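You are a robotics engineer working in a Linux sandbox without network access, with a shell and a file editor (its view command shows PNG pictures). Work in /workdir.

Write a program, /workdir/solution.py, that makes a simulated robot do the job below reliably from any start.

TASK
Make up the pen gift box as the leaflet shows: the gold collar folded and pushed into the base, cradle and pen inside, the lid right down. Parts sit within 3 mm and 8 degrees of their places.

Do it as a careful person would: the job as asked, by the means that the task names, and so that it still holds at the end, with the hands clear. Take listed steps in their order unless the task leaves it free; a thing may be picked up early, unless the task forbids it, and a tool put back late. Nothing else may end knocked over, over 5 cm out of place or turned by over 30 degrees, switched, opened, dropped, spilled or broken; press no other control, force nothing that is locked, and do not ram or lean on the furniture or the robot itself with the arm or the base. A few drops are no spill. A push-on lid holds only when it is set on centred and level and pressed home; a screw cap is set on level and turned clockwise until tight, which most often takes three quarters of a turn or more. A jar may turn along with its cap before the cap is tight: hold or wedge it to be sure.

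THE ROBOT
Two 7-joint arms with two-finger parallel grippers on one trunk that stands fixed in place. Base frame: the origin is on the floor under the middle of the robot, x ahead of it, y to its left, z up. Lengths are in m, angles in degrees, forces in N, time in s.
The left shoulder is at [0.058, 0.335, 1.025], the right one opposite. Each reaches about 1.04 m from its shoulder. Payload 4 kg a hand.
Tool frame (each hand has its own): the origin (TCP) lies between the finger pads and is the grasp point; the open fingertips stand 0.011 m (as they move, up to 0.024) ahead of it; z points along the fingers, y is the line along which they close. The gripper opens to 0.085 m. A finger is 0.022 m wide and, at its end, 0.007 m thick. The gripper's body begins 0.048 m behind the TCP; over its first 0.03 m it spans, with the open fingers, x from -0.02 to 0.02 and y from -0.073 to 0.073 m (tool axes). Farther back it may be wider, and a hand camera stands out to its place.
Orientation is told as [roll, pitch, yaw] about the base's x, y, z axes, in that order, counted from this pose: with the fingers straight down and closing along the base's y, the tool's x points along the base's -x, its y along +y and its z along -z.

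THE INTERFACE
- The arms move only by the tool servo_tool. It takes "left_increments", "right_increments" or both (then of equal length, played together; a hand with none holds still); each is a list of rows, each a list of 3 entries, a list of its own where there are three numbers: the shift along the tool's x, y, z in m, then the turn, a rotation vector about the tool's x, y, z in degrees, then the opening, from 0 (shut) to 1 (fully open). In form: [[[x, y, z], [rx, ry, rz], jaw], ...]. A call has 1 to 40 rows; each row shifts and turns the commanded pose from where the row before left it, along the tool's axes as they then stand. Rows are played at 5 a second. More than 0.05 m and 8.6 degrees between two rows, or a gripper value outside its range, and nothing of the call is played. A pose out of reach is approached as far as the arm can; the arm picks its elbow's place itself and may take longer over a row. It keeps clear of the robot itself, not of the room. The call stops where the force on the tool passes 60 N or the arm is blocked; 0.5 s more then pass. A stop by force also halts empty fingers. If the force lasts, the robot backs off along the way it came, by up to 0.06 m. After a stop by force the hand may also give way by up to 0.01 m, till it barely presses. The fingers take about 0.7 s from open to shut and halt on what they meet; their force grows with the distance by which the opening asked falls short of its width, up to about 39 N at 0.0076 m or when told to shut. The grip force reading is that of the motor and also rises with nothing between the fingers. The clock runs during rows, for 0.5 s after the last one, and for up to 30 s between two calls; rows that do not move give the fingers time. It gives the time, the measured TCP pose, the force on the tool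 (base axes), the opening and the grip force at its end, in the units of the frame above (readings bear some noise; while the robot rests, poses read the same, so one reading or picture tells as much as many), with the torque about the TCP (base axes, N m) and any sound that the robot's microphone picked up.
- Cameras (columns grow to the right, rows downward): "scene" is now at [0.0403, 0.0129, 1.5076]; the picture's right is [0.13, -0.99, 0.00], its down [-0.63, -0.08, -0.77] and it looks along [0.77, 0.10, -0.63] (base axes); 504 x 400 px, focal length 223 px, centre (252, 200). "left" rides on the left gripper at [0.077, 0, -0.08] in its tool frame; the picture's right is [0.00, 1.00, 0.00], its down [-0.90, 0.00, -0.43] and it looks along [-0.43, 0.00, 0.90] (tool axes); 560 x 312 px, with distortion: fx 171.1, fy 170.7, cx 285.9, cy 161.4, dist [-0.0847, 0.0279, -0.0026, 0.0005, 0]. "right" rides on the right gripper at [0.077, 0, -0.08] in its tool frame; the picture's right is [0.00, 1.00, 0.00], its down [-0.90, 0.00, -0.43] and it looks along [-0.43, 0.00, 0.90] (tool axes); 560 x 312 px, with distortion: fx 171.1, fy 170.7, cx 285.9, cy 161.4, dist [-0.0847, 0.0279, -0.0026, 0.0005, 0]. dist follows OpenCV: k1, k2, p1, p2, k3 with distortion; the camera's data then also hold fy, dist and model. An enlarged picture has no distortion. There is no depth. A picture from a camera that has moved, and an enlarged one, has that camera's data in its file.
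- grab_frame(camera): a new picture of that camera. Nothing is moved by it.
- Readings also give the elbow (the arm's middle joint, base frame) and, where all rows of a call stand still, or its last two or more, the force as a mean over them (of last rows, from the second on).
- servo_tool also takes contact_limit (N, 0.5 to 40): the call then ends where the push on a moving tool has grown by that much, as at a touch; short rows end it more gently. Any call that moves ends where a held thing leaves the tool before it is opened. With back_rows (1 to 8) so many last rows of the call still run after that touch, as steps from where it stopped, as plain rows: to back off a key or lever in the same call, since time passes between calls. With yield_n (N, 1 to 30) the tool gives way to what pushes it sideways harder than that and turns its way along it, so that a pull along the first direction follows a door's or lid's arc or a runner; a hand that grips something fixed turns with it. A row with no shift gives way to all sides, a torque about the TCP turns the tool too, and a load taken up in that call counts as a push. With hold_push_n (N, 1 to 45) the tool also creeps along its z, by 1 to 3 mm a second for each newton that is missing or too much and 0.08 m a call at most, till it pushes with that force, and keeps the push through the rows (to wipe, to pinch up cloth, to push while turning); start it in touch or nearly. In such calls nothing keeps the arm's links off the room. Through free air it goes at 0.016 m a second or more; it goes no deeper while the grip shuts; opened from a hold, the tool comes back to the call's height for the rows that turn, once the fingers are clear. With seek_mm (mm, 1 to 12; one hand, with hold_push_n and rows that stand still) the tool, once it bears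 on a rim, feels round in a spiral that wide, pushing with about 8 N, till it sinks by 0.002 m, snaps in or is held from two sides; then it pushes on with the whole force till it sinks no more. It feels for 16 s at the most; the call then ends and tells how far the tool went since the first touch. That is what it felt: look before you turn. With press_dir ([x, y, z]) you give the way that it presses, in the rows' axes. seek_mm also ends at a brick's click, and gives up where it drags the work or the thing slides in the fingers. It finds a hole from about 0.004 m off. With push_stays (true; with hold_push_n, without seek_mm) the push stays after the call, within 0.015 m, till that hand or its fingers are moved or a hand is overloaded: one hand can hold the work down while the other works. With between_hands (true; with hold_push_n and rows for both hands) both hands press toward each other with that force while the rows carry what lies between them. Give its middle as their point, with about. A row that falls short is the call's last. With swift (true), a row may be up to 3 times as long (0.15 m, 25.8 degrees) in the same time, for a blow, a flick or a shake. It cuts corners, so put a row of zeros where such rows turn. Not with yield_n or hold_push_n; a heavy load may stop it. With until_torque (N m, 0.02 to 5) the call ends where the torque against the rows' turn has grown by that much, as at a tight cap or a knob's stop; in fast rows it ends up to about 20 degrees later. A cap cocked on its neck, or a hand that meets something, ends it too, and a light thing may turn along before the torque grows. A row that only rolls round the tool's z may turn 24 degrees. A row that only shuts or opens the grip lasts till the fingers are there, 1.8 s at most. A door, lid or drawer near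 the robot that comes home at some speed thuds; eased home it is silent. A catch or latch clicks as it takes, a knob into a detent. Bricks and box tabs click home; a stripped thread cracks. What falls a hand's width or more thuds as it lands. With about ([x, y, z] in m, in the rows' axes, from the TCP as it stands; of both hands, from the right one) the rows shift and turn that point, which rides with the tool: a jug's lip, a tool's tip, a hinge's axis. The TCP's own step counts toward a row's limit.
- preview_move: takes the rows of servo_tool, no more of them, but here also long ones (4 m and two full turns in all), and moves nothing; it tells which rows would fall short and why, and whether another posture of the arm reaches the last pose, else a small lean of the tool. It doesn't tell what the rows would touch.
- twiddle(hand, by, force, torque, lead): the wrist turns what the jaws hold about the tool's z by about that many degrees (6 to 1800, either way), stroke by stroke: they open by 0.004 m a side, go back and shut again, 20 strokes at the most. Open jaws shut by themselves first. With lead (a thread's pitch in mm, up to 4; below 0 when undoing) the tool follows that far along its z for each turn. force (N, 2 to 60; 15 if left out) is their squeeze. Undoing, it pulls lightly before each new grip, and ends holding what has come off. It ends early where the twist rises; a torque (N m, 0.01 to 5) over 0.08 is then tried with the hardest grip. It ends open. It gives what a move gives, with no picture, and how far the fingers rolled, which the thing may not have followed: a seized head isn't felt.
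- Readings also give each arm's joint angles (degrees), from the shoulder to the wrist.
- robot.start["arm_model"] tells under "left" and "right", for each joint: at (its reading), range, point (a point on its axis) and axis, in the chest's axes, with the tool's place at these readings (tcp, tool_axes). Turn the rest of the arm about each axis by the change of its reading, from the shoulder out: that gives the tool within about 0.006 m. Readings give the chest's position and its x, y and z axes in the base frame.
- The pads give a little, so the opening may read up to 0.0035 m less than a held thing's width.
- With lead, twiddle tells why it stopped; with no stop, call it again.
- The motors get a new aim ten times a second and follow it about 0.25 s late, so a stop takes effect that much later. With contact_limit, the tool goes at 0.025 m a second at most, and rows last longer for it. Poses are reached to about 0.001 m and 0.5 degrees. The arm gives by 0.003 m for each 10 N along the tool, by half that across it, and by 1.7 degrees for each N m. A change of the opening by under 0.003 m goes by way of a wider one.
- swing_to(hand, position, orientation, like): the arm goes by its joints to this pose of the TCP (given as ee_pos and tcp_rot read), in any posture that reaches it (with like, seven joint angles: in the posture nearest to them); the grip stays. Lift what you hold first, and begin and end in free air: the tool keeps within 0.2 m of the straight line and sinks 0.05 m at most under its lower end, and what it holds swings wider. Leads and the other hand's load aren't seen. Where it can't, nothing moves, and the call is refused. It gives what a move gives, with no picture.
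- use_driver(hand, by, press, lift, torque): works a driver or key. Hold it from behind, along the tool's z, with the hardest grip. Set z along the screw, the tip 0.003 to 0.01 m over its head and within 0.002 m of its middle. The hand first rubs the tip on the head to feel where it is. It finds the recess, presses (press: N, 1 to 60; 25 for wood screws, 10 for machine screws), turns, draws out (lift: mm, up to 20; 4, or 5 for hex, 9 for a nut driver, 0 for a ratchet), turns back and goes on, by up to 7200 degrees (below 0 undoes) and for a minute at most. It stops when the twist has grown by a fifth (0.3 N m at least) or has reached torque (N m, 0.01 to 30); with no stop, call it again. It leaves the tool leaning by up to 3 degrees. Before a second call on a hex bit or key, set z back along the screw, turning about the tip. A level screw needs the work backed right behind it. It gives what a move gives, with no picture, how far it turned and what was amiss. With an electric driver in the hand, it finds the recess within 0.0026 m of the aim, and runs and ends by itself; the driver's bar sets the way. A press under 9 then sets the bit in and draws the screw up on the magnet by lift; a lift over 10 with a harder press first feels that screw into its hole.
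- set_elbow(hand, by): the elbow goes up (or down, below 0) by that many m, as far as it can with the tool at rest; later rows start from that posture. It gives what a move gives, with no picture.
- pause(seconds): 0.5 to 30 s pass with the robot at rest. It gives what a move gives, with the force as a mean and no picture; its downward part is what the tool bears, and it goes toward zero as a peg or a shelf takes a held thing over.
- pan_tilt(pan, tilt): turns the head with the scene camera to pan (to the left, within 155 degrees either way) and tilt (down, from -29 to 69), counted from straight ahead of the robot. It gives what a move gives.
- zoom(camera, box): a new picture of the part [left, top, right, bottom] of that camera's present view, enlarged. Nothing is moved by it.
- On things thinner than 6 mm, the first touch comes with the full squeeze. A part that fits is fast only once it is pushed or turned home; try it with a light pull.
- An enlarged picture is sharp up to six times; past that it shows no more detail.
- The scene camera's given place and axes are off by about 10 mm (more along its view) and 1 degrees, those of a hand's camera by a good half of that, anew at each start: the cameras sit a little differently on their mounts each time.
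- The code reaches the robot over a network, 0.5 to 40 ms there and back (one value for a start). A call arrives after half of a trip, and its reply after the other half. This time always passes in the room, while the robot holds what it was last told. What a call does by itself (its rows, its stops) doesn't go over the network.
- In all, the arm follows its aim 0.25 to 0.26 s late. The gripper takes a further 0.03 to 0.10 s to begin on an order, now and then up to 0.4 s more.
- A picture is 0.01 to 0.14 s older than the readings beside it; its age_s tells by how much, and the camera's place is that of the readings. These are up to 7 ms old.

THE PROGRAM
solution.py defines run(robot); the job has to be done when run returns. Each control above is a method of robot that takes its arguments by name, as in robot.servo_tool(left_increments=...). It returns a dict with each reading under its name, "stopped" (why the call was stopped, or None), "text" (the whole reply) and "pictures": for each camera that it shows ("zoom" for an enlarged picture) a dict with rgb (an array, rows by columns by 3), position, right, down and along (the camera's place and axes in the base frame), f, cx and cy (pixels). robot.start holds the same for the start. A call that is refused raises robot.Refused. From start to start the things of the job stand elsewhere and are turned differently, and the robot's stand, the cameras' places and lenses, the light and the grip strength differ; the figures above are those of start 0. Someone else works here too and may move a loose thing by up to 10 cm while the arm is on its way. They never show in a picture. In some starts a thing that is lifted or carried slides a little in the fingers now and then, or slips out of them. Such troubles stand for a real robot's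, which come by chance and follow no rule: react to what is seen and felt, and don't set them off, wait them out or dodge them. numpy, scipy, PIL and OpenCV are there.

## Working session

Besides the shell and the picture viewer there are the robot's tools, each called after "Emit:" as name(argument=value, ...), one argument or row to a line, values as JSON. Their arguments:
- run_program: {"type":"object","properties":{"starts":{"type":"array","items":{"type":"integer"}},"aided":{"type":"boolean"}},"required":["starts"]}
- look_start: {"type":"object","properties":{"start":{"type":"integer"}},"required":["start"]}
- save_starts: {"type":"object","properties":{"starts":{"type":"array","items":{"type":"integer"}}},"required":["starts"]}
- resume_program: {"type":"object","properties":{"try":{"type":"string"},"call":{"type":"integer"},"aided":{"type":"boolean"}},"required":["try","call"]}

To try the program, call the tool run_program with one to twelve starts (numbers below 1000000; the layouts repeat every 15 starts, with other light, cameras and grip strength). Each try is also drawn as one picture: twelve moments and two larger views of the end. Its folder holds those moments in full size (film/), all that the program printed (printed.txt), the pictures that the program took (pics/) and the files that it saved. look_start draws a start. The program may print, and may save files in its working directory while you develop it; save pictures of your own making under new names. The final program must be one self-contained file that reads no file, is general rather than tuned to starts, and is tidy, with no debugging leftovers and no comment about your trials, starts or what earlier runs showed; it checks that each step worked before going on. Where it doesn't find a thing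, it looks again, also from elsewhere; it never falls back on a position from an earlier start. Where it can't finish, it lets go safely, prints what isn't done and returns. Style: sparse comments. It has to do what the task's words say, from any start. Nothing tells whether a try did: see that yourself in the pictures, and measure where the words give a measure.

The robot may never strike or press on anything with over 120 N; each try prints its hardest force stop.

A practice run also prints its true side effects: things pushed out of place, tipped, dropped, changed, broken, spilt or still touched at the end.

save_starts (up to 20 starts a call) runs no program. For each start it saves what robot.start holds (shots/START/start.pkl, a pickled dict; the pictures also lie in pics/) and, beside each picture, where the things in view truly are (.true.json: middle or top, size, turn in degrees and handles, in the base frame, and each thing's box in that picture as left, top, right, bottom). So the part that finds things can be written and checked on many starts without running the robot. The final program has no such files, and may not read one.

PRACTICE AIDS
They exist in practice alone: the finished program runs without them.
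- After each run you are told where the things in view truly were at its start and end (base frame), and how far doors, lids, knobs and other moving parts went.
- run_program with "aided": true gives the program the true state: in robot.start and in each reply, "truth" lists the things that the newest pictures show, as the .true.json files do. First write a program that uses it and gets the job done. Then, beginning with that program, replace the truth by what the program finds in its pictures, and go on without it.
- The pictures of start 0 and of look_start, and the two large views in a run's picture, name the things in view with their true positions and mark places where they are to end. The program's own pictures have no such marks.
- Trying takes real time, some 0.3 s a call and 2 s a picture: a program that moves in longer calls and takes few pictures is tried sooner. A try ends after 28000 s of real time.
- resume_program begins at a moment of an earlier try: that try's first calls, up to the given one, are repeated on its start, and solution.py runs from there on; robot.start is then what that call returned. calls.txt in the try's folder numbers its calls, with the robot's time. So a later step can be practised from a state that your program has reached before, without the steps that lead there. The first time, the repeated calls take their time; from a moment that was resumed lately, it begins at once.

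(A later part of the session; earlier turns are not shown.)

```bash
cd /workdir && sed -n 1,330p solution.py
```

```text
"""Makes up the pen gift box: collar folded into the base, cradle and pen inside, lid on."""
from collections import namedtuple
from contextlib import suppress
from itertools import product

import cv2
import numpy as np
from scipy.spatial import ConvexHull
from scipy.spatial.transform import Rotation

X, Y, Z = np.eye(3)
OPEN, FINGER = 0.085, 0.022
CAMERA_AT = np.array([0.077, 0.0, -0.08])
CAMERA_AXES = np.array([[0.0, 1.0, 0.0], [-0.902, 0.0, -0.431], [-0.431, 0.0, 0.902]]).T


class Setback(Exception):
    """A step did not work out; the table has to be looked at again."""


def unit(v):
    return np.asarray(v, float) / np.linalg.norm(v)


def cos(degrees):
    return np.cos(np.radians(degrees))


def sin(degrees):
    return np.sin(np.radians(degrees))


def wrap(degrees, period=360):
    return (degrees + period / 2) % period - period / 2


def heading(degrees):
    return np.array([cos(degrees), sin(degrees), 0.0])


def bearing(v):
    return np.degrees(np.arctan2(v[1], v[0]))


def spin(degrees):
    """Rotation matrix of a rotation vector in degrees."""
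    return cv2.Rodrigues(np.radians(np.asarray(degrees, float)))[0]


def turn_of(R):
    return Rotation.from_matrix(R).as_rotvec(degrees=True)


def frame(z, x):
    z = unit(z)
    x = unit(x - z * (z @ x))
    return np.c_[x, np.cross(z, x), z]


def downward(azimuth, tilt=0.0):
    """Tool pointing down, camera toward the azimuth, fingers leaning that way by the tilt."""
    return frame(heading(azimuth) * sin(tilt) - Z * cos(tilt), heading(azimuth))


def fingertip(gap):
    """How far the fingertips stand ahead of the TCP at an opening."""
    return np.interp(gap, [0, 0.02, 0.04, 0.058, 0.072, OPEN], [0.0237, 0.0235, 0.022, 0.0188, 0.015, 0.011])


class Chain:
    """Kinematics of one arm, with the last joint unlimited."""

    def __init__(self, model, chest):
        self.zero = np.radians(model['at'])
        self.low, self.high = np.radians(model['range']).T
        self.low[6], self.high[6] = -np.inf, np.inf
        self.points = np.array(model['point']) + chest
        self.axes = np.array([unit(a) for a in model['axis']])
        self.tcp, self.tool = np.array(model['tcp']) + chest, np.array(model['tool_axes']).T

    def forward(self, q):
        R, t, points, axes = np.eye(3), np.zeros(3), [], []
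        turns = Rotation.from_rotvec(self.axes * (q - self.zero)[:, None]).as_matrix()
        for point, axis, turn in zip(self.points, self.axes, turns):
            points.append(R @ point + t)
            axes.append(R @ axis)
            t, R = t + R @ (point - turn @ point), R @ turn
        return R @ self.tcp + t, R @ self.tool, np.array(points), np.array(axes)

    def inverse(self, p, R, q):
        for _ in range(25):
            at, tool, points, axes = self.forward(q)
            error = np.r_[p - at, 0.3 * np.radians(turn_of(R @ tool.T))]
            if np.linalg.norm(error) < 0.002:
                break
            J = np.r_[np.cross(axes, at - points).T, 0.3 * axes.T]
            for _ in range(2):
                step = J.T @ np.linalg.solve(J @ J.T + 1e-4 * np.eye(6), error)
                J[:, (q + step > self.high) | (q + step < self.low)] = 0
            q = np.clip(q + step * 0.3 / max(0.3, np.abs(step).max()), self.low, self.high)
        return q


class Arm:
    """One arm. p, R and gap are its commanded position, axes and opening; load is what it holds, in the tool frame."""
    WRIST, REACH, FOLDED = 0.3095, 0.722, 0.27

    def __init__(self, rig, name):
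        self.rig, self.name = rig, name
        self.side = 1 if name == 'left' else -1
        self.chain = Chain(rig.now['arm_model'][name], np.array(rig.now['chest position']))
        self.shoulder = self.chain.points[1]
        self.gap, self.load, self.origin = OPEN, None, None
        self.sync()

    def read(self, key):
        return np.array(self.rig.now[f'{self.name}_{key}'], float)

    @property
    def pos(self):
        return self.read('ee_pos')

    @property
    def axes(self):
        return Rotation.from_euler('xyz', self.read('tcp_rot'), degrees=True).as_matrix() @ np.diag([-1.0, 1.0, -1.0])

    @property
    def width(self):
        return float(self.read('width'))

    @property
    def force(self):
        return self.read('ft_force')

    @property
    def carried(self):
        return self.load.carried_by(self.pos, self.axes)

    @property
    def gripping(self):
        return self.width > self.gap + (0.0006 if self.gap == 0 else 0.002)

    @property
    def astray(self):
        return np.linalg.norm(self.pos - self.p) > 0.01 or np.linalg.norm(turn_of(self.axes @ self.R.T)) > 5

    def carry(self, thing):
        self.load = thing.seen_from(self.pos, self.axes)

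    def sync(self):
        self.p, self.R = self.pos, self.axes

    def body(self, whole):
        """Convex parts of the gripper, or of the whole arm, where they now are."""
        p, R = self.pos, self.axes
        parts = [p + points @ R.T for points in gripper_shape(self.width)]
        if whole:
            joints = [self.shoulder, self.read('elbow'), p - self.WRIST * R[:, 2], p - 0.13 * R[:, 2]]
            ball = np.array([0.064 * unit(way) for way in product((-1, 0, 1), repeat=3) if any(way)])
            parts += [np.r_[a + ball, b + ball] for a, b in zip(joints, joints[1:])]
            parts.append(p + block((0.02, 0.105), 0.05, (-0.125, -0.068)) @ R.T)
        return parts

    def spare_reach(self, p, R):
        span = np.linalg.norm(p - self.WRIST * R[:, 2] - self.shoulder)
        return min(self.REACH - span, span - self.FOLDED)

    def within_reach(self, p, R):
        """The position moved level, toward or away from the shoulder, until the arm reaches it."""
        outward = p - self.WRIST * R[:, 2] - self.shoulder
        level = np.hypot(*outward[:2])
        least, most = (np.sqrt(max(span ** 2 - outward[2] ** 2, 0.01)) for span in (self.FOLDED, self.REACH))
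        return p + unit(outward * [1, 1, 0]) * (np.clip(level, least, most) - level)

    def rows(self, poses):
        rows, (p, R) = [], (self.p, self.R)
        for p1, R1, gap in poses:
            rows.append([(R.T @ (p1 - p)).tolist(), turn_of(R.T @ R1).tolist(), float(np.clip(gap / OPEN, 0, 1))])
            p, R = p1, R1
        return rows

    def line(self, p=None, R=None, gap=None, step=0.04, rows=1):
        """Poses along a straight move from the commanded pose."""
        shift = np.zeros(3) if p is None else p - self.p
        turn = np.zeros(3) if R is None else turn_of(R @ self.R.T)
        widen = 0.0 if gap is None else gap - self.gap
        n = int(np.ceil(max(rows, np.linalg.norm(shift) / step - 1e-6, np.linalg.norm(turn) / 8)))
        return [(self.p + shift * t, spin(turn * t) @ self.R, self.gap + widen * t) for t in np.arange(1, n + 1) / n]

    def move(self, p=None, R=None, gap=None, step=0.04, rows=1):
        self.rig.play({self: self.line(p, R, gap, step, rows)})

    def lower(self, p, force, beyond=0.0):
        """Goes down to p and a way beyond, until it pushes with the force; gives how far over p it ends."""
        free, end = self.force[2], p - Z * beyond
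        if self.rig.play({self: self.line(end, step=0.003 if force < 5 else 0.002)}, contact_limit=force):
            while self.p[2] > end[2] + 1e-6 and self.force[2] - free < force:
                self.move(np.r_[p[:2], max(end[2], self.p[2] - 0.002)])
        return self.pos[2] - p[2]

    def ease_down(self, p, R, force):
        """Goes down to p in short steps that make up for the arm's own error, unless that takes the force; gives how far over p it ends."""
        free = self.force[2]
        for _ in range(40):
            error, turn = self.pos - p, turn_of(self.axes @ R.T)
            if error[2] < 0.0005 or self.force[2] - free > force:
                break
            self.p = self.p + 0.5 * (self.pos - self.p) * [1, 1, 0]
            self.R = spin(0.5 * turn * (np.abs(turn) > 0.35)) @ self.R
            step = min(error[2], 0.002 if np.hypot(*error[:2]) < 0.001 else 0.0007)
            self.move(np.r_[p[:2], self.p[2] - step], R)
        return error[2]

    def settle(self, tolerance=0.0006, tries=3):
        """Makes up for the arm's own error at the commanded pose."""
        p, R = self.p, self.R
        for _ in range(tries):
            if np.linalg.norm(self.pos - p) < tolerance and np.linalg.norm(turn_of(self.axes @ R.T)) < 0.35:
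                break
            self.sync()
            self.move(p, R, rows=2)

    def sweep(self, p, R):
        """Poses to p, R that turn about the vertical the way round that the wrist allows."""
        x, y, z, w = Rotation.from_matrix(R @ self.R.T).as_quat()
        yaw = wrap(2 * np.degrees(np.arctan2(z, w)))
        lean = turn_of(spin(-yaw * Z) @ R @ self.R.T)

        def pose(t, yaw):
            axes = spin(yaw * t * Z) @ spin(lean * t) @ self.R
            return self.within_reach(self.p + (p - self.p) * t, axes), axes, self.gap

        def wrist_strain(yaw):
            q, worst = np.radians(self.read('joint angles')), 0.0
            for t in np.linspace(0, 1, 3 + int(abs(yaw) / 30))[1:]:
                q = self.chain.inverse(*pose(t, yaw)[:2], q)
                worst = max(worst, abs(np.degrees(q[6])))
            return worst

        if wrist_strain(yaw) > 172:
            yaw = min(yaw, yaw - np.copysign(360, yaw), key=wrist_strain)
        n = int(max(np.linalg.norm(p - self.p) / 0.035, np.hypot(yaw, np.linalg.norm(lean)) / 8)) + 1
        return [pose(t, yaw) for t in np.arange(1, n + 1) / n]

    def travel(self, p, R, gap=None):
        self.gap = self.gap if gap is None else gap
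        poses = self.sweep(p, R)
        self.rig.play({self: poses + poses[-1:]})

    def raise_elbow(self, height):
        if self.read('elbow')[2] < height - 0.02:
            self.rig.call('set_elbow', hand=self.name, by=float(height - self.read('elbow')[2]))

    def unwind(self, posture):
        """Brings the joints back toward a posture that leaves them room, with the tool where it is."""
        if np.abs(self.read('joint angles') - posture).max() > 20:
            with suppress(Setback):
                self.rig.call('swing_to', hand=self.name, position=self.pos.tolist(), orientation=self.read('tcp_rot').tolist(), like=posture)
            self.sync()


class Rig:
    """The robot with its latest readings."""

    def __init__(self, robot):
        self.robot, self.now, self.still = robot, dict(robot.start), True
        self.left, self.right = self.arms = Arm(self, 'left'), Arm(self, 'right')

    def call(self, tool, **arguments):
        try:
            reply = getattr(self.robot, tool)(**arguments)
        except self.robot.Refused as refusal:
            raise Setback(f'{tool} was refused: {refusal}')
        self.now.update(reply)
        self.still = tool in ('pause', 'zoom', 'grab_frame')
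        return reply

    def rest(self):
        if not self.still:
            self.call('pause', seconds=0.5)

    def other(self, arm):
        return self.right if arm is self.left else self.left

    def play(self, ways, **options):
        """Plays equally long lists of poses, one for each arm. True if an asked-for touch ended it."""
        repeats = 0
        while all(ways.values()):
            rows = {f'{arm.name}_increments': arm.rows(way[:40]) for arm, way in ways.items()}
            reply = self.call('servo_tool', **rows, **options)
            for arm, way in ways.items():
                arm.p, arm.R, arm.gap = way[:40][-1]
            why = reply['stopped'] or next((key for key in reply if 'out of reach' in key and any(arm.astray for arm in ways)), None)
            if not why:
                ways = {arm: way[40:] for arm, way in ways.items()}
                continue
            for arm in ways:
                arm.sync()
            if 'as much as was asked' in why:
                return True
            repeats += 1
            if 'left the tool' not in why or any(arm.load for arm in ways) or repeats > 2:
                raise Setback(why)
            arm, way = next(iter(ways.items()))
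            near = int(np.argmin([np.linalg.norm(p - arm.p) + 0.003 * np.linalg.norm(turn_of(R @ arm.R.T)) for p, R, _ in way]))
            ways = {arm: way[near:] for arm, way in ways.items()}
        return False


# Shapes are lists of convex parts (colour, corner points): x along the length, z up from the underside.
LENGTH, WIDTH, BASE_HEIGHT, LID_HEIGHT, BOARD = 0.172, 0.058, 0.024, 0.020, 0.0025
CARD, FLAP, HINGE_X, HINGE_Y, BLOCK_HEIGHT = 0.0015, 0.033, 0.0822, 0.0252, 0.012
CRADLE_LENGTH, CRADLE_WIDTH, CRADLE_HEIGHT, RIDGE, RIDGE_HEIGHT = 0.161, 0.047, 0.022, 0.018, 0.019
PEN_LENGTH, PEN_WIDTH = 0.1364, 0.012
FLOOR = 0.003
RIM = FLOOR + CARD / 2 + FLAP
SEATS = {'collar': BASE_HEIGHT, 'cradle': FLOOR + CARD, 'pen': 0.0205, 'lid': BASE_HEIGHT}
FLAP_WAYS = [Y, -Y, X, -X]


def block(x, y, z):
    """Corners of a block; each size is a range, or one length centred on zero."""
    return np.array(list(product(*[s if isinstance(s, tuple) else (-s / 2, s / 2) for s in (x, y, z)])))


def flap_frame(k, bend):
    """Middle of a flap's crease, and its axes: outward over the flap, along the crease, its inner face."""
    out = FLAP_WAYS[k]
    axes = frame(Z * cos(bend) - out * sin(bend), out * cos(bend) + Z * sin(bend))
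    return out * (HINGE_Y if k < 2 else HINGE_X) + Z * CARD / 2, axes
```

View /workdir/runs/065_start196/film.png

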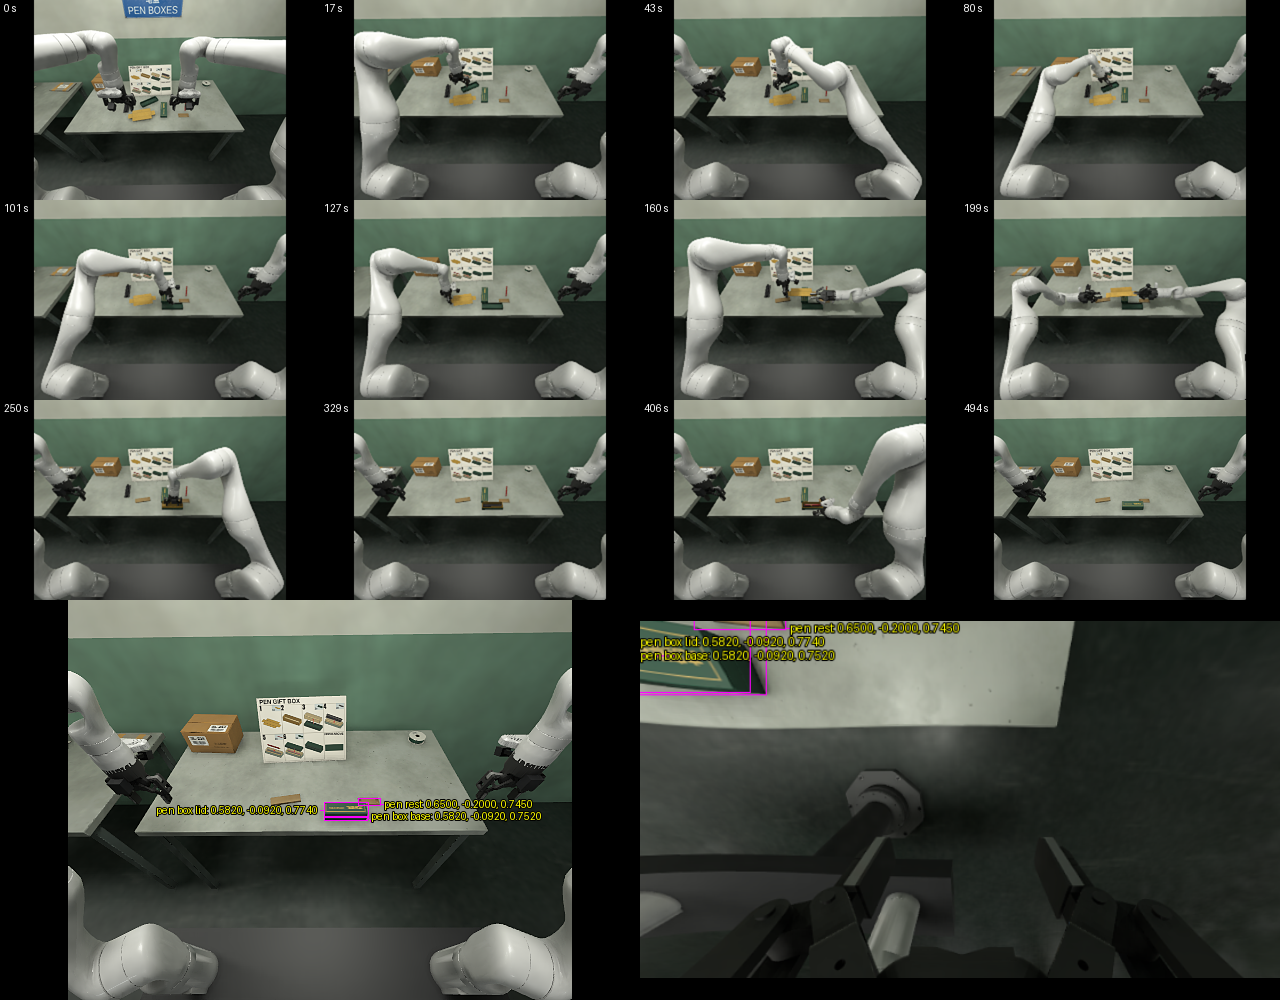

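Emit:
run_program(
  starts=[207,208,209,31200,42316,53432,64548,75664,86780,97896,109012,220128],
)

```text
start 207: the program ran to its end; ended at 513 s after 399 calls; force stops 0; side effects: none; picture: runs/066_start207/film.png
truly, at the start (base frame, m): pen box base middle [0.816, -0.023, 0.752], turned 159.0 degrees; gold card collar middle [0.604, 0.068, 0.753], turned -83.0 degrees; velvet pen cradle middle [0.82, 0.154, 0.751], turned -38.0 degrees; lacquer pen middle [0.592, -0.17, 0.749], turned 154.0 degrees; pen box lid middle [0.758, -0.244, 0.75], turned -67.0 degrees; gold card collar left wall middle [0.593, 0.166, 0.753], turned to -0.0 degrees (shut 90.0, open 0.0); gold card collar front wall middle [0.563, 0.063, 0.753], turned to -0.0 degrees (shut 90.0, open 0.0); gold card collar back wall middle [0.646, 0.073, 0.753], turned to -0.0 degrees (shut 90.0, open 0.0); gold card collar right wall middle [0.616, -0.03, 0.753], turned to -0.0 degrees (shut 90.0, open 0.0); pen rest middle [0.629, -0.181, 0.745], turned -102.0 degrees
truly, at the end (base frame, m): pen box base middle [0.698, -0.035, 0.752], turned 90.0 degrees; gold card collar middle [0.698, -0.034, 0.744], turned -90.0 degrees; velvet pen cradle middle [0.699, -0.035, 0.755], turned -90.0 degrees; lacquer pen middle [0.699, -0.035, 0.767], turned 90.0 degrees; pen box lid middle [0.698, -0.035, 0.774], turned 90.0 degrees; pen rest middle [0.629, -0.181, 0.745], turned -102.0 degrees
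truly, parts that move: gold card collar left wall turns from 90 (shut) to 0 (open) degrees: -0 at the start, -3.5 to 100.4 on the way, 90 at the end; gold card collar front wall turns from 90 (shut) to 0 (open) degrees: -0 at the start, -0 to 90.1 on the way, 89.1 at the end; gold card collar back wall turns from 90 (shut) to 0 (open) degrees: -0 at the start, -0.5 to 89.3 on the way, 88.8 at the end; gold card collar right wall turns from 90 (shut) to 0 (open) degrees: -0 at the start, -4.6 to 89.3 on the way, 88.2 at the end
The gift box is made up.

start 208: the program ran to its end; ended at 551 s after 402 calls; force stops 0; side effects: none; picture: runs/066_start208/film.png
truly, at the start (base frame, m): pen box base middle [0.833, 0.131, 0.752], turned -118.0 degrees; gold card collar middle [0.613, 0.1, 0.753], turned -70.0 degrees; velvet pen cradle middle [0.679, 0.367, 0.751], turned 81.0 degrees; lacquer pen middle [0.578, -0.132, 0.746], turned -141.0 degrees; pen box lid middle [0.784, -0.208, 0.75], turned -95.0 degrees; gold card collar left wall middle [0.579, 0.193, 0.753], turned to -0.0 degrees (shut 90.0, open 0.0); gold card collar front wall middle [0.574, 0.086, 0.753], turned to -0.0 degrees (shut 90.0, open 0.0); gold card collar back wall middle [0.652, 0.115, 0.753], turned to -0.0 degrees (shut 90.0, open 0.0); pen rest middle [0.65, -0.15, 0.745], turned -90.0 degrees; gold card collar right wall middle [0.648, 0.007, 0.753], turned to -0.0 degrees (shut 90.0, open 0.0)
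truly, at the end (base frame, m): pen box base middle [0.618, -0.256, 0.752], turned -59.0 degrees; gold card collar middle [0.618, -0.256, 0.744], turned -59.0 degrees; velvet pen cradle middle [0.618, -0.257, 0.755], turned -59.0 degrees; lacquer pen middle [0.618, -0.257, 0.767], turned -59.0 degrees; pen box lid middle [0.618, -0.257, 0.774], turned -59.0 degrees; gold card collar right wall middle [0.661, -0.327, 0.76], turned to 88.2 degrees (shut 90.0, open 0.0); gold card collar front wall middle [0.596, -0.269, 0.76], turned to 88.8 degrees (shut 90.0, open 0.0); gold card collar back wall middle [0.64, -0.243, 0.76], turned to 89.2 degrees (shut 90.0, open 0.0); gold card collar left wall middle [0.576, -0.186, 0.76], turned to 89.9 degrees (shut 90.0, open 0.0)
truly, parts that move: gold card collar left wall turns from 90 (shut) to 0 (open) degrees: -0 at the start, -4 to 95.8 on the way, 89.9 at the end; gold card collar front wall turns from 90 (shut) to 0 (open) degrees: -0 at the start, -0 to 89.8 on the way, 88.8 at the end; gold card collar back wall turns from 90 (shut) to 0 (open) degrees: -0 at the start, -0 to 90.2 on the way, 89.2 at the end; gold card collar right wall turns from 90 (shut) to 0 (open) degrees: -0 at the start, -4.6 to 89 on the way, 88.2 at the end
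collar: the base has been moved
The gift box is made up.

start 209: the program ran to its end; ended at 504 s after 385 calls; force stops 0; side effects: none; picture: runs/066_start209/film.png
truly, at the start (base frame, m): pen box base middle [0.801, -0.074, 0.752], turned 57.0 degrees; gold card collar middle [0.603, -0.003, 0.753], turned -103.0 degrees; velvet pen cradle middle [0.758, 0.21, 0.751], turned 52.0 degrees; lacquer pen middle [0.592, -0.154, 0.746], turned 13.0 degrees; pen box lid middle [0.872, -0.271, 0.75], turned 23.0 degrees; gold card collar right wall middle [0.58, -0.1, 0.753], turned to -0.0 degrees (shut 90.0, open 0.0); pen rest middle [0.65, -0.25, 0.745], turned -90.0 degrees; gold card collar front wall middle [0.562, 0.006, 0.753], turned to -0.0 degrees (shut 90.0, open 0.0); gold card collar back wall middle [0.643, -0.013, 0.753], turned to -0.0 degrees (shut 90.0, open 0.0); gold card collar left wall middle [0.625, 0.093, 0.753], turned to -0.0 degrees (shut 90.0, open 0.0)
truly, at the end (base frame, m): pen box base middle [0.574, 0.224, 0.752], turned 90.0 degrees; gold card collar middle [0.574, 0.224, 0.744], turned -90.0 degrees; velvet pen cradle middle [0.575, 0.225, 0.755], turned -90.0 degrees; lacquer pen middle [0.575, 0.225, 0.767], turned -90.0 degrees; pen box lid middle [0.574, 0.223, 0.774], turned 90.0 degrees; gold card collar left wall middle [0.574, 0.306, 0.76], turned to 90.5 degrees (shut 90.0, open 0.0); gold card collar front wall middle [0.549, 0.224, 0.76], turned to 89.2 degrees (shut 90.0, open 0.0); gold card collar back wall middle [0.6, 0.224, 0.76], turned to 88.8 degrees (shut 90.0, open 0.0); pen rest middle [0.65, -0.25, 0.745], turned -90.0 degrees; gold card collar right wall middle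 [0.574, 0.141, 0.76], turned to 87.8 degrees (shut 90.0, open 0.0)
truly, parts that move: gold card collar right wall turns from 90 (shut) to 0 (open) degrees: -0 at the start, -5.6 to 100.9 on the way, 87.8 at the end; gold card collar front wall turns from 90 (shut) to 0 (open) degrees: -0 at the start, -0 to 89.3 on the way, 89.2 at the end; gold card collar back wall turns from 90 (shut) to 0 (open) degrees: -0 at the start, -1.1 to 89.5 on the way, 88.8 at the end; gold card collar left wall turns from 90 (shut) to 0 (open) degrees: -0 at the start, -4.8 to 91.7 on the way, 90.5 at the end
The gift box is made up.

start 31200: the program ran to its end; ended at 484 s after 369 calls; force stops 0; side effects: none; picture: runs/066_start31200/film.png
truly, at the start (base frame, m): pen box base middle [0.802, 0.118, 0.752], turned 177.0 degrees; gold card collar middle [0.627, 0.102, 0.753], turned -102.0 degrees; velvet pen cradle middle [0.744, 0.383, 0.751], turned 143.0 degrees; lacquer pen middle [0.565, -0.086, 0.746], turned 129.0 degrees; pen box lid middle [0.849, -0.25, 0.75], turned 36.0 degrees; gold card collar front wall middle [0.586, 0.111, 0.753], turned to -0.0 degrees (shut 90.0, open 0.0); gold card collar right wall middle [0.605, 0.006, 0.753], turned to -0.0 degrees (shut 90.0, open 0.0); gold card collar left wall middle [0.648, 0.198, 0.753], turned to -0.0 degrees (shut 90.0, open 0.0); pen rest middle [0.65, -0.2, 0.745], turned -90.0 degrees; gold card collar back wall middle [0.668, 0.093, 0.753], turned to -0.0 degrees (shut 90.0, open 0.0)
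truly, at the end (base frame, m): pen box base middle [0.579, -0.286, 0.752], turned 105.0 degrees; gold card collar middle [0.579, -0.286, 0.744], turned -75.0 degrees; velvet pen cradle middle [0.58, -0.287, 0.755], turned 105.0 degrees; lacquer pen middle [0.58, -0.287, 0.767], turned -75.0 degrees; pen box lid middle [0.579, -0.286, 0.774], turned 105.0 degrees; gold card collar right wall middle [0.6, -0.366, 0.76], turned to 90.1 degrees (shut 90.0, open 0.0); gold card collar front wall middle [0.554, -0.293, 0.76], turned to 88.6 degrees (shut 90.0, open 0.0); gold card collar back wall middle [0.604, -0.28, 0.76], turned to 89.3 degrees (shut 90.0, open 0.0); gold card collar left wall middle [0.558, -0.206, 0.76], turned to 88.1 degrees (shut 90.0, open 0.0); pen rest middle [0.65, -0.2, 0.745], turned -90.0 degrees
truly, parts that move: gold card collar front wall turns from 90 (shut) to 0 (open) degrees: -0 at the start, -0 to 89.6 on the way, 88.6 at the end; gold card collar right wall turns from 90 (shut) to 0 (open) degrees: -0 at the start, -3.9 to 96.7 on the way, 90.1 at the end; gold card collar left wall turns from 90 (shut) to 0 (open) degrees: -0 at the start, -4.6 to 89.4 on the way, 88.1 at the end; gold card collar back wall turns from 90 (shut) to 0 (open) degrees: -0 at the start, -0 to 90.1 on the way, 89.3 at the end
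The gift box is made up.

start 42316: the program ran to its end; ended at 476 s after 375 calls; force stops 0; side effects: none; picture: runs/066_start42316/film.png
truly, at the start (base frame, m): pen box base middle [0.817, 0.106, 0.752], turned 122.0 degrees; gold card collar middle [0.658, 0.16, 0.753], turned -80.0 degrees; velvet pen cradle middle [0.771, 0.315, 0.751], turned -175.0 degrees; lacquer pen middle [0.764, -0.237, 0.746], turned -12.0 degrees; pen box lid middle [0.715, -0.032, 0.75], turned 177.0 degrees; gold card collar left wall middle [0.641, 0.258, 0.753], turned to -0.0 degrees (shut 90.0, open 0.0); gold card collar front wall middle [0.617, 0.153, 0.753], turned to -0.0 degrees (shut 90.0, open 0.0); pen rest middle [0.65, -0.2, 0.745], turned -90.0 degrees; gold card collar back wall middle [0.699, 0.168, 0.753], turned to -0.0 degrees (shut 90.0, open 0.0); gold card collar right wall middle [0.675, 0.063, 0.753], turned to -0.0 degrees (shut 90.0, open 0.0)
truly, at the end (base frame, m): pen box base middle [0.575, -0.092, 0.752], turned 90.0 degrees; gold card collar middle [0.576, -0.091, 0.744], turned -90.0 degrees; velvet pen cradle middle [0.576, -0.091, 0.755], turned 90.0 degrees; lacquer pen middle [0.576, -0.09, 0.767], turned 90.0 degrees; pen box lid middle [0.575, -0.092, 0.774], turned 90.0 degrees; gold card collar right wall middle [0.575, -0.174, 0.76], turned to 87.8 degrees (shut 90.0, open 0.0); pen rest middle [0.65, -0.2, 0.745], turned -90.0 degrees
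truly, parts that move: gold card collar left wall turns from 90 (shut) to 0 (open) degrees: -0 at the start, -3.7 to 101 on the way, 90.4 at the end; gold card collar front wall turns from 90 (shut) to 0 (open) degrees: -0 at the start, -0 to 88.7 on the way, 88.1 at the end; gold card collar back wall turns from 90 (shut) to 0 (open) degrees: -0 at the start, -0.4 to 91.1 on the way, 89.8 at the end; gold card collar right wall turns from 90 (shut) to 0 (open) degrees: -0 at the start, -4.6 to 88.5 on the way, 87.8 at the end
The gift box is made up.

start 53432: the program ran to its end; ended at 500 s after 393 calls; force stops 0; side effects: none; picture: runs/066_start53432/film.png
truly, at the start (base frame, m): pen box base middle [0.856, 0.149, 0.752], turned 171.0 degrees; gold card collar middle [0.664, 0.11, 0.753], turned -88.0 degrees; velvet pen cradle middle [0.762, 0.315, 0.751], turned -126.0 degrees; lacquer pen middle [0.657, -0.12, 0.746], turned -118.0 degrees; pen box lid middle [0.848, -0.008, 0.75], turned 45.0 degrees; gold card collar right wall middle [0.668, 0.012, 0.753], turned to -0.0 degrees (shut 90.0, open 0.0); gold card collar left wall middle [0.661, 0.209, 0.753], turned to -0.0 degrees (shut 90.0, open 0.0); pen rest middle [0.7, -0.15, 0.745], turned -90.0 degrees; gold card collar front wall middle [0.623, 0.109, 0.753], turned to -0.0 degrees (shut 90.0, open 0.0); gold card collar back wall middle [0.706, 0.112, 0.753], turned to -0.0 degrees (shut 90.0, open 0.0)
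truly, at the end (base frame, m): pen box base middle [0.619, -0.043, 0.752], turned 75.0 degrees; gold card collar middle [0.619, -0.043, 0.744], turned -105.0 degrees; velvet pen cradle middle [0.619, -0.044, 0.755], turned 75.0 degrees; lacquer pen middle [0.619, -0.043, 0.767], turned -105.0 degrees; pen box lid middle [0.619, -0.043, 0.774], turned 75.0 degrees
truly, parts that move: gold card collar right wall turns from 90 (shut) to 0 (open) degrees: -0 at the start, -4.5 to 89.4 on the way, 89.3 at the end; gold card collar left wall turns from 90 (shut) to 0 (open) degrees: -0 at the start, -3.7 to 95.9 on the way, 88.8 at the end; gold card collar front wall turns from 90 (shut) to 0 (open) degrees: -0 at the start, -0 to 90.6 on the way, 89.2 at the end; gold card collar back wall turns from 90 (shut) to 0 (open) degrees: -0 at the start, -0.2 to 89.1 on the way, 88.8 at the end
The gift box is made up.

start 64548: the program ran to its end; ended at 463 s after 354 calls; force stops 0; side effects: none; picture: runs/066_start64548/film.png
truly, at the start (base frame, m): pen box base middle [0.832, 0.013, 0.752], turned 120.0 degrees; gold card collar middle [0.684, -0.04, 0.753], turned -106.0 degrees; velvet pen cradle middle [0.768, 0.298, 0.751], turned 122.0 degrees; lacquer pen middle [0.568, -0.2, 0.751], turned -85.0 degrees; pen box lid middle [0.787, -0.297, 0.75], turned 130.0 degrees; pen rest middle [0.568, -0.2, 0.745], turned -85.0 degrees; gold card collar left wall middle [0.711, 0.055, 0.753], turned to -0.0 degrees (shut 90.0, open 0.0); gold card collar front wall middle [0.644, -0.028, 0.753], turned to -0.0 degrees (shut 90.0, open 0.0); gold card collar right wall middle [0.656, -0.134, 0.753], turned to -0.0 degrees (shut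 90.0, open 0.0); gold card collar back wall middle [0.724, -0.051, 0.753], turned to -0.0 degrees (shut 90.0, open 0.0)
truly, at the end (base frame, m): pen box base middle [0.592, 0.075, 0.752], turned 75.0 degrees; gold card collar middle [0.593, 0.076, 0.744], turned -105.0 degrees; velvet pen cradle middle [0.593, 0.075, 0.755], turned 75.0 degrees; lacquer pen middle [0.593, 0.076, 0.767], turned -105.0 degrees; pen box lid middle [0.593, 0.075, 0.774], turned -105.0 degrees; pen rest middle [0.571, -0.199, 0.745], turned -84.0 degrees
truly, parts that move: gold card collar left wall turns from 90 (shut) to 0 (open) degrees: -0 at the start, -4.5 to 92.8 on the way, 91.9 at the end; gold card collar front wall turns from 90 (shut) to 0 (open) degrees: -0 at the start, -0 to 89.8 on the way, 89.2 at the end; gold card collar right wall turns from 90 (shut) to 0 (open) degrees: -0 at the start, -4.4 to 96.3 on the way, 86.9 at the end; gold card collar back wall turns from 90 (shut) to 0 (open) degrees: -0 at the start, -0.7 to 89.2 on the way, 88.8 at the end
The gift box is made up.

start 75664: the program ran to its end; ended at 496 s after 378 calls; force stops 0; side effects: none; picture: runs/066_start75664/film.png
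truly, at the start (base frame, m): pen box base middle [0.816, 0.15, 0.752], turned -13.0 degrees; gold card collar middle [0.65, 0.148, 0.753], turned -86.0 degrees; velvet pen cradle middle [0.737, 0.35, 0.751], turned -135.0 degrees; lacquer pen middle [0.628, -0.245, 0.746], turned -38.0 degrees; pen box lid middle [0.781, -0.044, 0.75], turned 50.0 degrees; pen rest middle [0.63, -0.132, 0.745], turned -104.0 degrees; gold card collar front wall middle [0.608, 0.144, 0.753], turned to -0.0 degrees (shut 90.0, open 0.0); gold card collar left wall middle [0.642, 0.246, 0.753], turned to -0.0 degrees (shut 90.0, open 0.0); gold card collar back wall middle [0.691, 0.151, 0.753], turned to -0.0 degrees (shut 90.0, open 0.0); gold card collar right wall middle [0.657, 0.049, 0.753], turned to -0.0 degrees (shut 90.0, open 0.0)
truly, at the end (base frame, m): pen box base middle [0.573, -0.032, 0.752], turned -90.0 degrees; gold card collar middle [0.573, -0.031, 0.744], turned -90.0 degrees; velvet pen cradle middle [0.574, -0.032, 0.755], turned 90.0 degrees; lacquer pen middle [0.574, -0.031, 0.767], turned 90.0 degrees; pen box lid middle [0.573, -0.032, 0.774], turned 90.0 degrees
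truly, parts that move: gold card collar front wall turns from 90 (shut) to 0 (open) degrees: -0 at the start, -0 to 90.1 on the way, 90 at the end; gold card collar left wall turns from 90 (shut) to 0 (open) degrees: -0 at the start, -3.6 to 101.1 on the way, 90.3 at the end; gold card collar back wall turns from 90 (shut) to 0 (open) degrees: -0 at the start, -0 to 89.1 on the way, 88 at the end; gold card collar right wall turns from 90 (shut) to 0 (open) degrees: -0 at the start, -4.8 to 88.5 on the way, 88 at the end
collar: the base has slipped out
The gift box is made up.

start 86780: the program ran to its end; ended at 517 s after 398 calls; force stops 0; side effects: none; picture: runs/066_start86780/film.png
truly, at the start (base frame, m): pen box base middle [0.812, 0.073, 0.752], turned -173.0 degrees; gold card collar middle [0.641, 0.072, 0.753], turned -89.0 degrees; velvet pen cradle middle [0.723, 0.323, 0.751], turned -127.0 degrees; lacquer pen middle [0.542, -0.189, 0.746], turned 88.0 degrees; pen box lid middle [0.835, -0.244, 0.75], turned 94.0 degrees; gold card collar left wall middle [0.64, 0.171, 0.753], turned to -0.0 degrees (shut 90.0, open 0.0); gold card collar front wall middle [0.599, 0.072, 0.753], turned to -0.0 degrees (shut 90.0, open 0.0); gold card collar back wall middle [0.683, 0.073, 0.753], turned to -0.0 degrees (shut 90.0, open 0.0); pen rest middle [0.618, -0.127, 0.745], turned -78.0 degrees; gold card collar right wall middle [0.642, -0.026, 0.753], turned to -0.0 degrees (shut 90.0, open 0.0)
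truly, at the end (base frame, m): pen box base middle [0.582, 0.27, 0.752], turned 75.0 degrees; gold card collar middle [0.583, 0.271, 0.744], turned -105.0 degrees; velvet pen cradle middle [0.583, 0.271, 0.755], turned 75.0 degrees; lacquer pen middle [0.583, 0.271, 0.767], turned 75.0 degrees; pen box lid middle [0.582, 0.27, 0.774], turned 75.0 degrees; gold card collar left wall middle [0.604, 0.35, 0.76], turned to 90.5 degrees (shut 90.0, open 0.0); gold card collar front wall middle [0.558, 0.277, 0.76], turned to 88.2 degrees (shut 90.0, open 0.0); gold card collar back wall middle [0.607, 0.264, 0.76], turned to 89.7 degrees (shut 90.0, open 0.0); gold card collar right wall middle [0.561, 0.19, 0.76], turned to 87.8 degrees (shut 90.0, open 0.0)
truly, parts that move: gold card collar left wall turns from 90 (shut) to 0 (open) degrees: -0 at the start, -4.4 to 90.7 on the way, 90.5 at the end; gold card collar front wall turns from 90 (shut) to 0 (open) degrees: -0 at the start, -0 to 88.6 on the way, 88.2 at the end; gold card collar back wall turns from 90 (shut) to 0 (open) degrees: -0 at the start, -1 to 89.9 on the way, 89.7 at the end; gold card collar right wall turns from 90 (shut) to 0 (open) degrees: -0 at the start, -4.3 to 95.8 on the way, 87.8 at the end
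The gift box is made up.

start 97896: the program ran to its end; ended at 531 s after 416 calls; force stops 0; side effects: none; picture: runs/066_start97896/film.png
truly, at the start (base frame, m): pen box base middle [0.826, 0.268, 0.752], turned -91.0 degrees; gold card collar middle [0.607, 0.186, 0.753], turned -80.0 degrees; velvet pen cradle middle [0.702, 0.377, 0.751], turned -85.0 degrees; lacquer pen middle [0.584, -0.06, 0.746], turned -105.0 degrees; pen box lid middle [0.726, 0.076, 0.75], turned -84.0 degrees; gold card collar left wall middle [0.59, 0.284, 0.753], turned to -0.0 degrees (shut 90.0, open 0.0); gold card collar front wall middle [0.565, 0.179, 0.753], turned to -0.0 degrees (shut 90.0, open 0.0); pen rest middle [0.65, -0.1, 0.745], turned -90.0 degrees; gold card collar right wall middle [0.623, 0.089, 0.753], turned to -0.0 degrees (shut 90.0, open 0.0); gold card collar back wall middle [0.648, 0.194, 0.753], turned to -0.0 degrees (shut 90.0, open 0.0)
truly, at the end (base frame, m): pen box base middle [0.584, -0.238, 0.752], turned -89.0 degrees; gold card collar middle [0.585, -0.238, 0.744], turned -89.0 degrees; velvet pen cradle middle [0.585, -0.239, 0.755], turned -89.0 degrees; lacquer pen middle [0.585, -0.24, 0.767], turned -89.0 degrees; pen box lid middle [0.584, -0.239, 0.774], turned -89.0 degrees; gold card collar right wall middle [0.586, -0.321, 0.76], turned to 87.7 degrees (shut 90.0, open 0.0); gold card collar front wall middle [0.559, -0.238, 0.76], turned to 88.1 degrees (shut 90.0, open 0.0); gold card collar back wall middle [0.61, -0.238, 0.76], turned to 89.8 degrees (shut 90.0, open 0.0); wooden block middle [0.607, 0.186, 0.746], turned -80.0 degrees; gold card collar left wall middle [0.584, -0.156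, 0.76], turned to 90.7 degrees (shut 90.0, open 0.0)
truly, parts that move: gold card collar left wall turns from 90 (shut) to 0 (open) degrees: -0 at the start, -5.3 to 94.3 on the way, 90.7 at the end; gold card collar front wall turns from 90 (shut) to 0 (open) degrees: -0 at the start, -0 to 89 on the way, 88.1 at the end; gold card collar right wall turns from 90 (shut) to 0 (open) degrees: -0 at the start, -4.8 to 88.6 on the way, 87.7 at the end; gold card collar back wall turns from 90 (shut) to 0 (open) degrees: -0 at the start, -0 to 90.3 on the way, 89.8 at the end
The gift box is made up.

start 109012: the program ran to its end; ended at 494 s after 385 calls; force stops 0; side effects: none; picture: runs/066_start109012/film.png
truly, at the start (base frame, m): pen box base middle [0.783, 0.039, 0.752], turned -86.0 degrees; gold card collar middle [0.637, -0.064, 0.753], turned -80.0 degrees; velvet pen cradle middle [0.756, 0.229, 0.751], turned -119.0 degrees; lacquer pen middle [0.594, -0.321, 0.749], turned -17.0 degrees; pen box lid middle [0.843, -0.19, 0.75], turned -99.0 degrees; gold card collar right wall middle [0.655, -0.161, 0.753], turned to -0.0 degrees (shut 90.0, open 0.0); gold card collar front wall middle [0.596, -0.071, 0.753], turned to -0.0 degrees (shut 90.0, open 0.0); pen rest middle [0.634, -0.32, 0.745], turned -82.0 degrees; gold card collar back wall middle [0.679, -0.056, 0.753], turned to -0.0 degrees (shut 90.0, open 0.0); gold card collar left wall middle [0.62, 0.033, 0.753], turned to -0.0 degrees (shut 90.0, open 0.0)
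truly, at the end (base frame, m): pen box base middle [0.582, 0.164, 0.752], turned -90.0 degrees; gold card collar middle [0.582, 0.164, 0.744], turned -90.0 degrees; velvet pen cradle middle [0.583, 0.165, 0.755], turned 90.0 degrees; lacquer pen middle [0.583, 0.164, 0.767], turned 90.0 degrees; pen box lid middle [0.582, 0.164, 0.774], turned -90.0 degrees; pen rest middle [0.634, -0.32, 0.745], turned -82.0 degrees; gold card collar left wall middle [0.582, 0.247, 0.76], turned to 89.0 degrees (shut 90.0, open 0.0); gold card collar front wall middle [0.557, 0.164, 0.76], turned to 88.7 degrees (shut 90.0, open 0.0); gold card collar back wall middle [0.608, 0.164, 0.76], turned to 89.2 degrees (shut 90.0, open 0.0)
truly, parts that move: gold card collar right wall turns from 90 (shut) to 0 (open) degrees: -0 at the start, -4.4 to 90.2 on the way, 89.1 at the end; gold card collar front wall turns from 90 (shut) to 0 (open) degrees: -0 at the start, -0 to 89.5 on the way, 88.7 at the end; gold card collar back wall turns from 90 (shut) to 0 (open) degrees: -0 at the start, -0 to 89.8 on the way, 89.2 at the end; gold card collar left wall turns from 90 (shut) to 0 (open) degrees: -0 at the start, -3.7 to 100.3 on the way, 89 at the end
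The gift box is made up.

start 220128: the program ran to its end; ended at 481 s after 363 calls; force stops 0; side effects: none; picture: runs/066_start220128/film.png
truly, at the start (base frame, m): pen box base middle [0.832, 0.013, 0.752], turned 120.0 degrees; gold card collar middle [0.684, -0.04, 0.753], turned -106.0 degrees; velvet pen cradle middle [0.768, 0.298, 0.751], turned 122.0 degrees; lacquer pen middle [0.568, -0.2, 0.751], turned -85.0 degrees; pen box lid middle [0.787, -0.297, 0.75], turned 130.0 degrees; pen rest middle [0.568, -0.2, 0.745], turned -85.0 degrees; gold card collar right wall middle [0.656, -0.134, 0.753], turned to -0.0 degrees (shut 90.0, open 0.0); gold card collar front wall middle [0.644, -0.028, 0.753], turned to -0.0 degrees (shut 90.0, open 0.0); gold card collar left wall middle [0.711, 0.055, 0.753], turned to -0.0 degrees (shut 90.0, open 0.0); gold card collar back wall middle [0.724, -0.051, 0.753], turned to -0.0 degrees (shut 90.0, open 0.0)
truly, at the end (base frame, m): pen box base middle [0.597, 0.072, 0.752], turned 76.0 degrees; gold card collar middle [0.597, 0.073, 0.744], turned -104.0 degrees; velvet pen cradle middle [0.596, 0.072, 0.755], turned 75.0 degrees; lacquer pen middle [0.596, 0.072, 0.767], turned -105.0 degrees; pen box lid middle [0.597, 0.071, 0.774], turned -104.0 degrees; pen rest middle [0.569, -0.199, 0.745], turned -85.0 degrees
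truly, parts that move: gold card collar right wall turns from 90 (shut) to 0 (open) degrees: -0 at the start, -4.6 to 96.3 on the way, 87.2 at the end; gold card collar front wall turns from 90 (shut) to 0 (open) degrees: -0 at the start, -0 to 90 on the way, 89.5 at the end; gold card collar left wall turns from 90 (shut) to 0 (open) degrees: -0 at the start, -4.7 to 92.5 on the way, 92.1 at the end; gold card collar back wall turns from 90 (shut) to 0 (open) degrees: -0 at the start, -0.2 to 88.9 on the way, 88.4 at the end
The gift box is made up.
```

```bash
cd /workdir && cmp solution.py /tmp/solution_065.py && cmp solution.py runs/066_start220128/solution.py && echo same; for d in runs/065_* runs/066_*; do n=$(grep -v "The gift box is made up" $d/printed.txt | tr '\n' ';'); m=$(grep -c "The gift box is made up" $d/printed.txt); echo "$d done=$m $n"; done; echo; echo "sounds:"; grep -l -i -E "thud|crack" runs/065_*/calls.txt runs/066_*/calls.txt; head -c 600 runs/066_start75664/calls.txt; echo; cat dev/offs.py | head -30; grep -n "slipped out\|has been moved" solution.py
```

```text
same
runs/065_start195 done=1 
runs/065_start196 done=1 pen: stopped in row 3 (right hand): the held thing left the tool; the commanded pose is now the measured one;
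runs/065_start197 done=1 
runs/065_start198 done=1 
runs/065_start199 done=1 
runs/065_start200 done=1 
runs/065_start201 done=1 
runs/065_start202 done=1 
runs/065_start203 done=1 collar: the base has been moved;
runs/065_start204 done=1 cradle: something beside the cradle is under the fingers;
runs/065_start205 done=1 
runs/065_start206 done=1 
runs/066_start109012 done=1 
runs/066_start207 done=1 
runs/066_start208 done=1 collar: the base has been moved;
runs/066_start209 done=1 
runs/066_start220128 done=1 
runs/066_start31200 done=1 
runs/066_start42316 done=1 
runs/066_start53432 done=1 
runs/066_start64548 done=1 
runs/066_start75664 done=1 collar: the base has slipped out;
runs/066_start86780 done=1 
runs/066_start97896 done=1 

sounds:
1 5.3 s servo_tool
2 10.7 s servo_tool
3 11.8 s pan_tilt
4 11.8 s grab_frame
5 11.8 s zoom
6 16.3 s servo_tool
7 17.3 s pause
8 17.3 s zoom
9 20.2 s servo_tool
10 21.2 s pause
11 21.2 s zoom
12 23.9 s servo_tool
13 24.9 s pause
14 24.9 s zoom
15 27.6 s servo_tool
16 28.6 s pause
17 28.6 s zoom
18 30.9 s servo_tool
19 31.9 s pause
20 31.9 s zoom
21 35.2 s servo_tool
22 37.7 s swing_to
23 42.4 s servo_tool
24 43.4 s pause
25 43.4 s zoom
26 46.3 s servo_tool
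27 47.4 s pause
28 47.4 s zoom
29 50.8 s servo_tool
30 51.9 s pause
31 51.9 s zoom
32 54.7 s servo_tool
33 55.7 s pause
34 55.7 s zoom
35 58
import glob, re, numpy as np, sys
np.set_printoptions(precision=2, suppress=True)
rows=[]
for d in sorted(glob.glob('/workdir/runs/0[456]*')):
    if int(d.split('/')[-1][:3]) < int(sys.argv[1]): continue
    try: L=open(d+'/log.txt').read()
    except: continue
    m=[l for l in L.split('\n') if 'DONE lid' in l]
    if not m: continue
    P={k:(np.array(eval(v)),float(y)) for k,v,y in re.findall(r'(\w+)(\[[^\]]*\]) y(-?[\d.]+)', m[-1])}
    if len(P)<5 or abs(P['lid'][0][2]-0.774)>0.01: continue
    b,y=P['base']; c,s=np.cos(np.radians(y)),np.sin(np.radians(y)); R=np.array([[c,-s,0],[s,c,0],[0,0,1]])
    rows.append((d.split('/')[-1], np.array([(P[k][0]-b)@R*1e3 for k in ('collar','cradle','pen','lid')])-np.array([[0,0,-8],[0,0,3],[0,0,15],[0,0,22]])))
A=np.array([r[1] for r in rows]); print(len(A))
for i,k in enumerate(('collar','cradle','pen','lid')):
    d=np.linalg.norm(A[:,i],axis=1)
    print(k,'rms',np.sqrt((A[:,i]**2).mean(0)),'max',d.max(), 'n>2.1',(d>2.1).sum(), [(rows[j][0],A[j,i].round(1).tolist()) for j in np.argsort(-d)[:5]])
1083:            raise Setback(f'the {guess.name} has slipped out')
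1484:                raise Setback('the collar has slipped out')
1567:                raise Setback('the base has been moved')
```

View /workdir/runs/066_start75664/film.png

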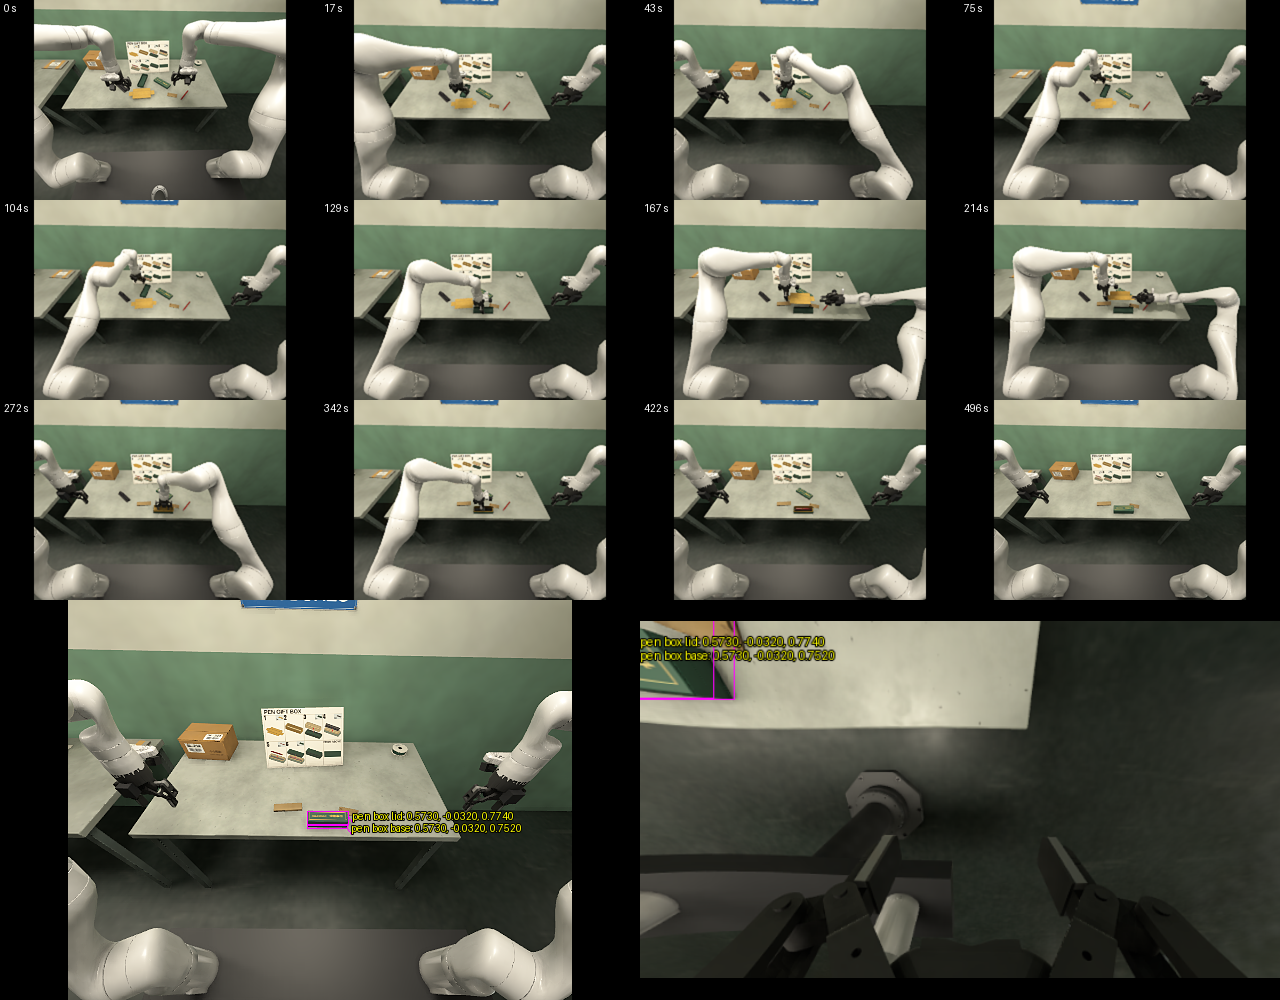

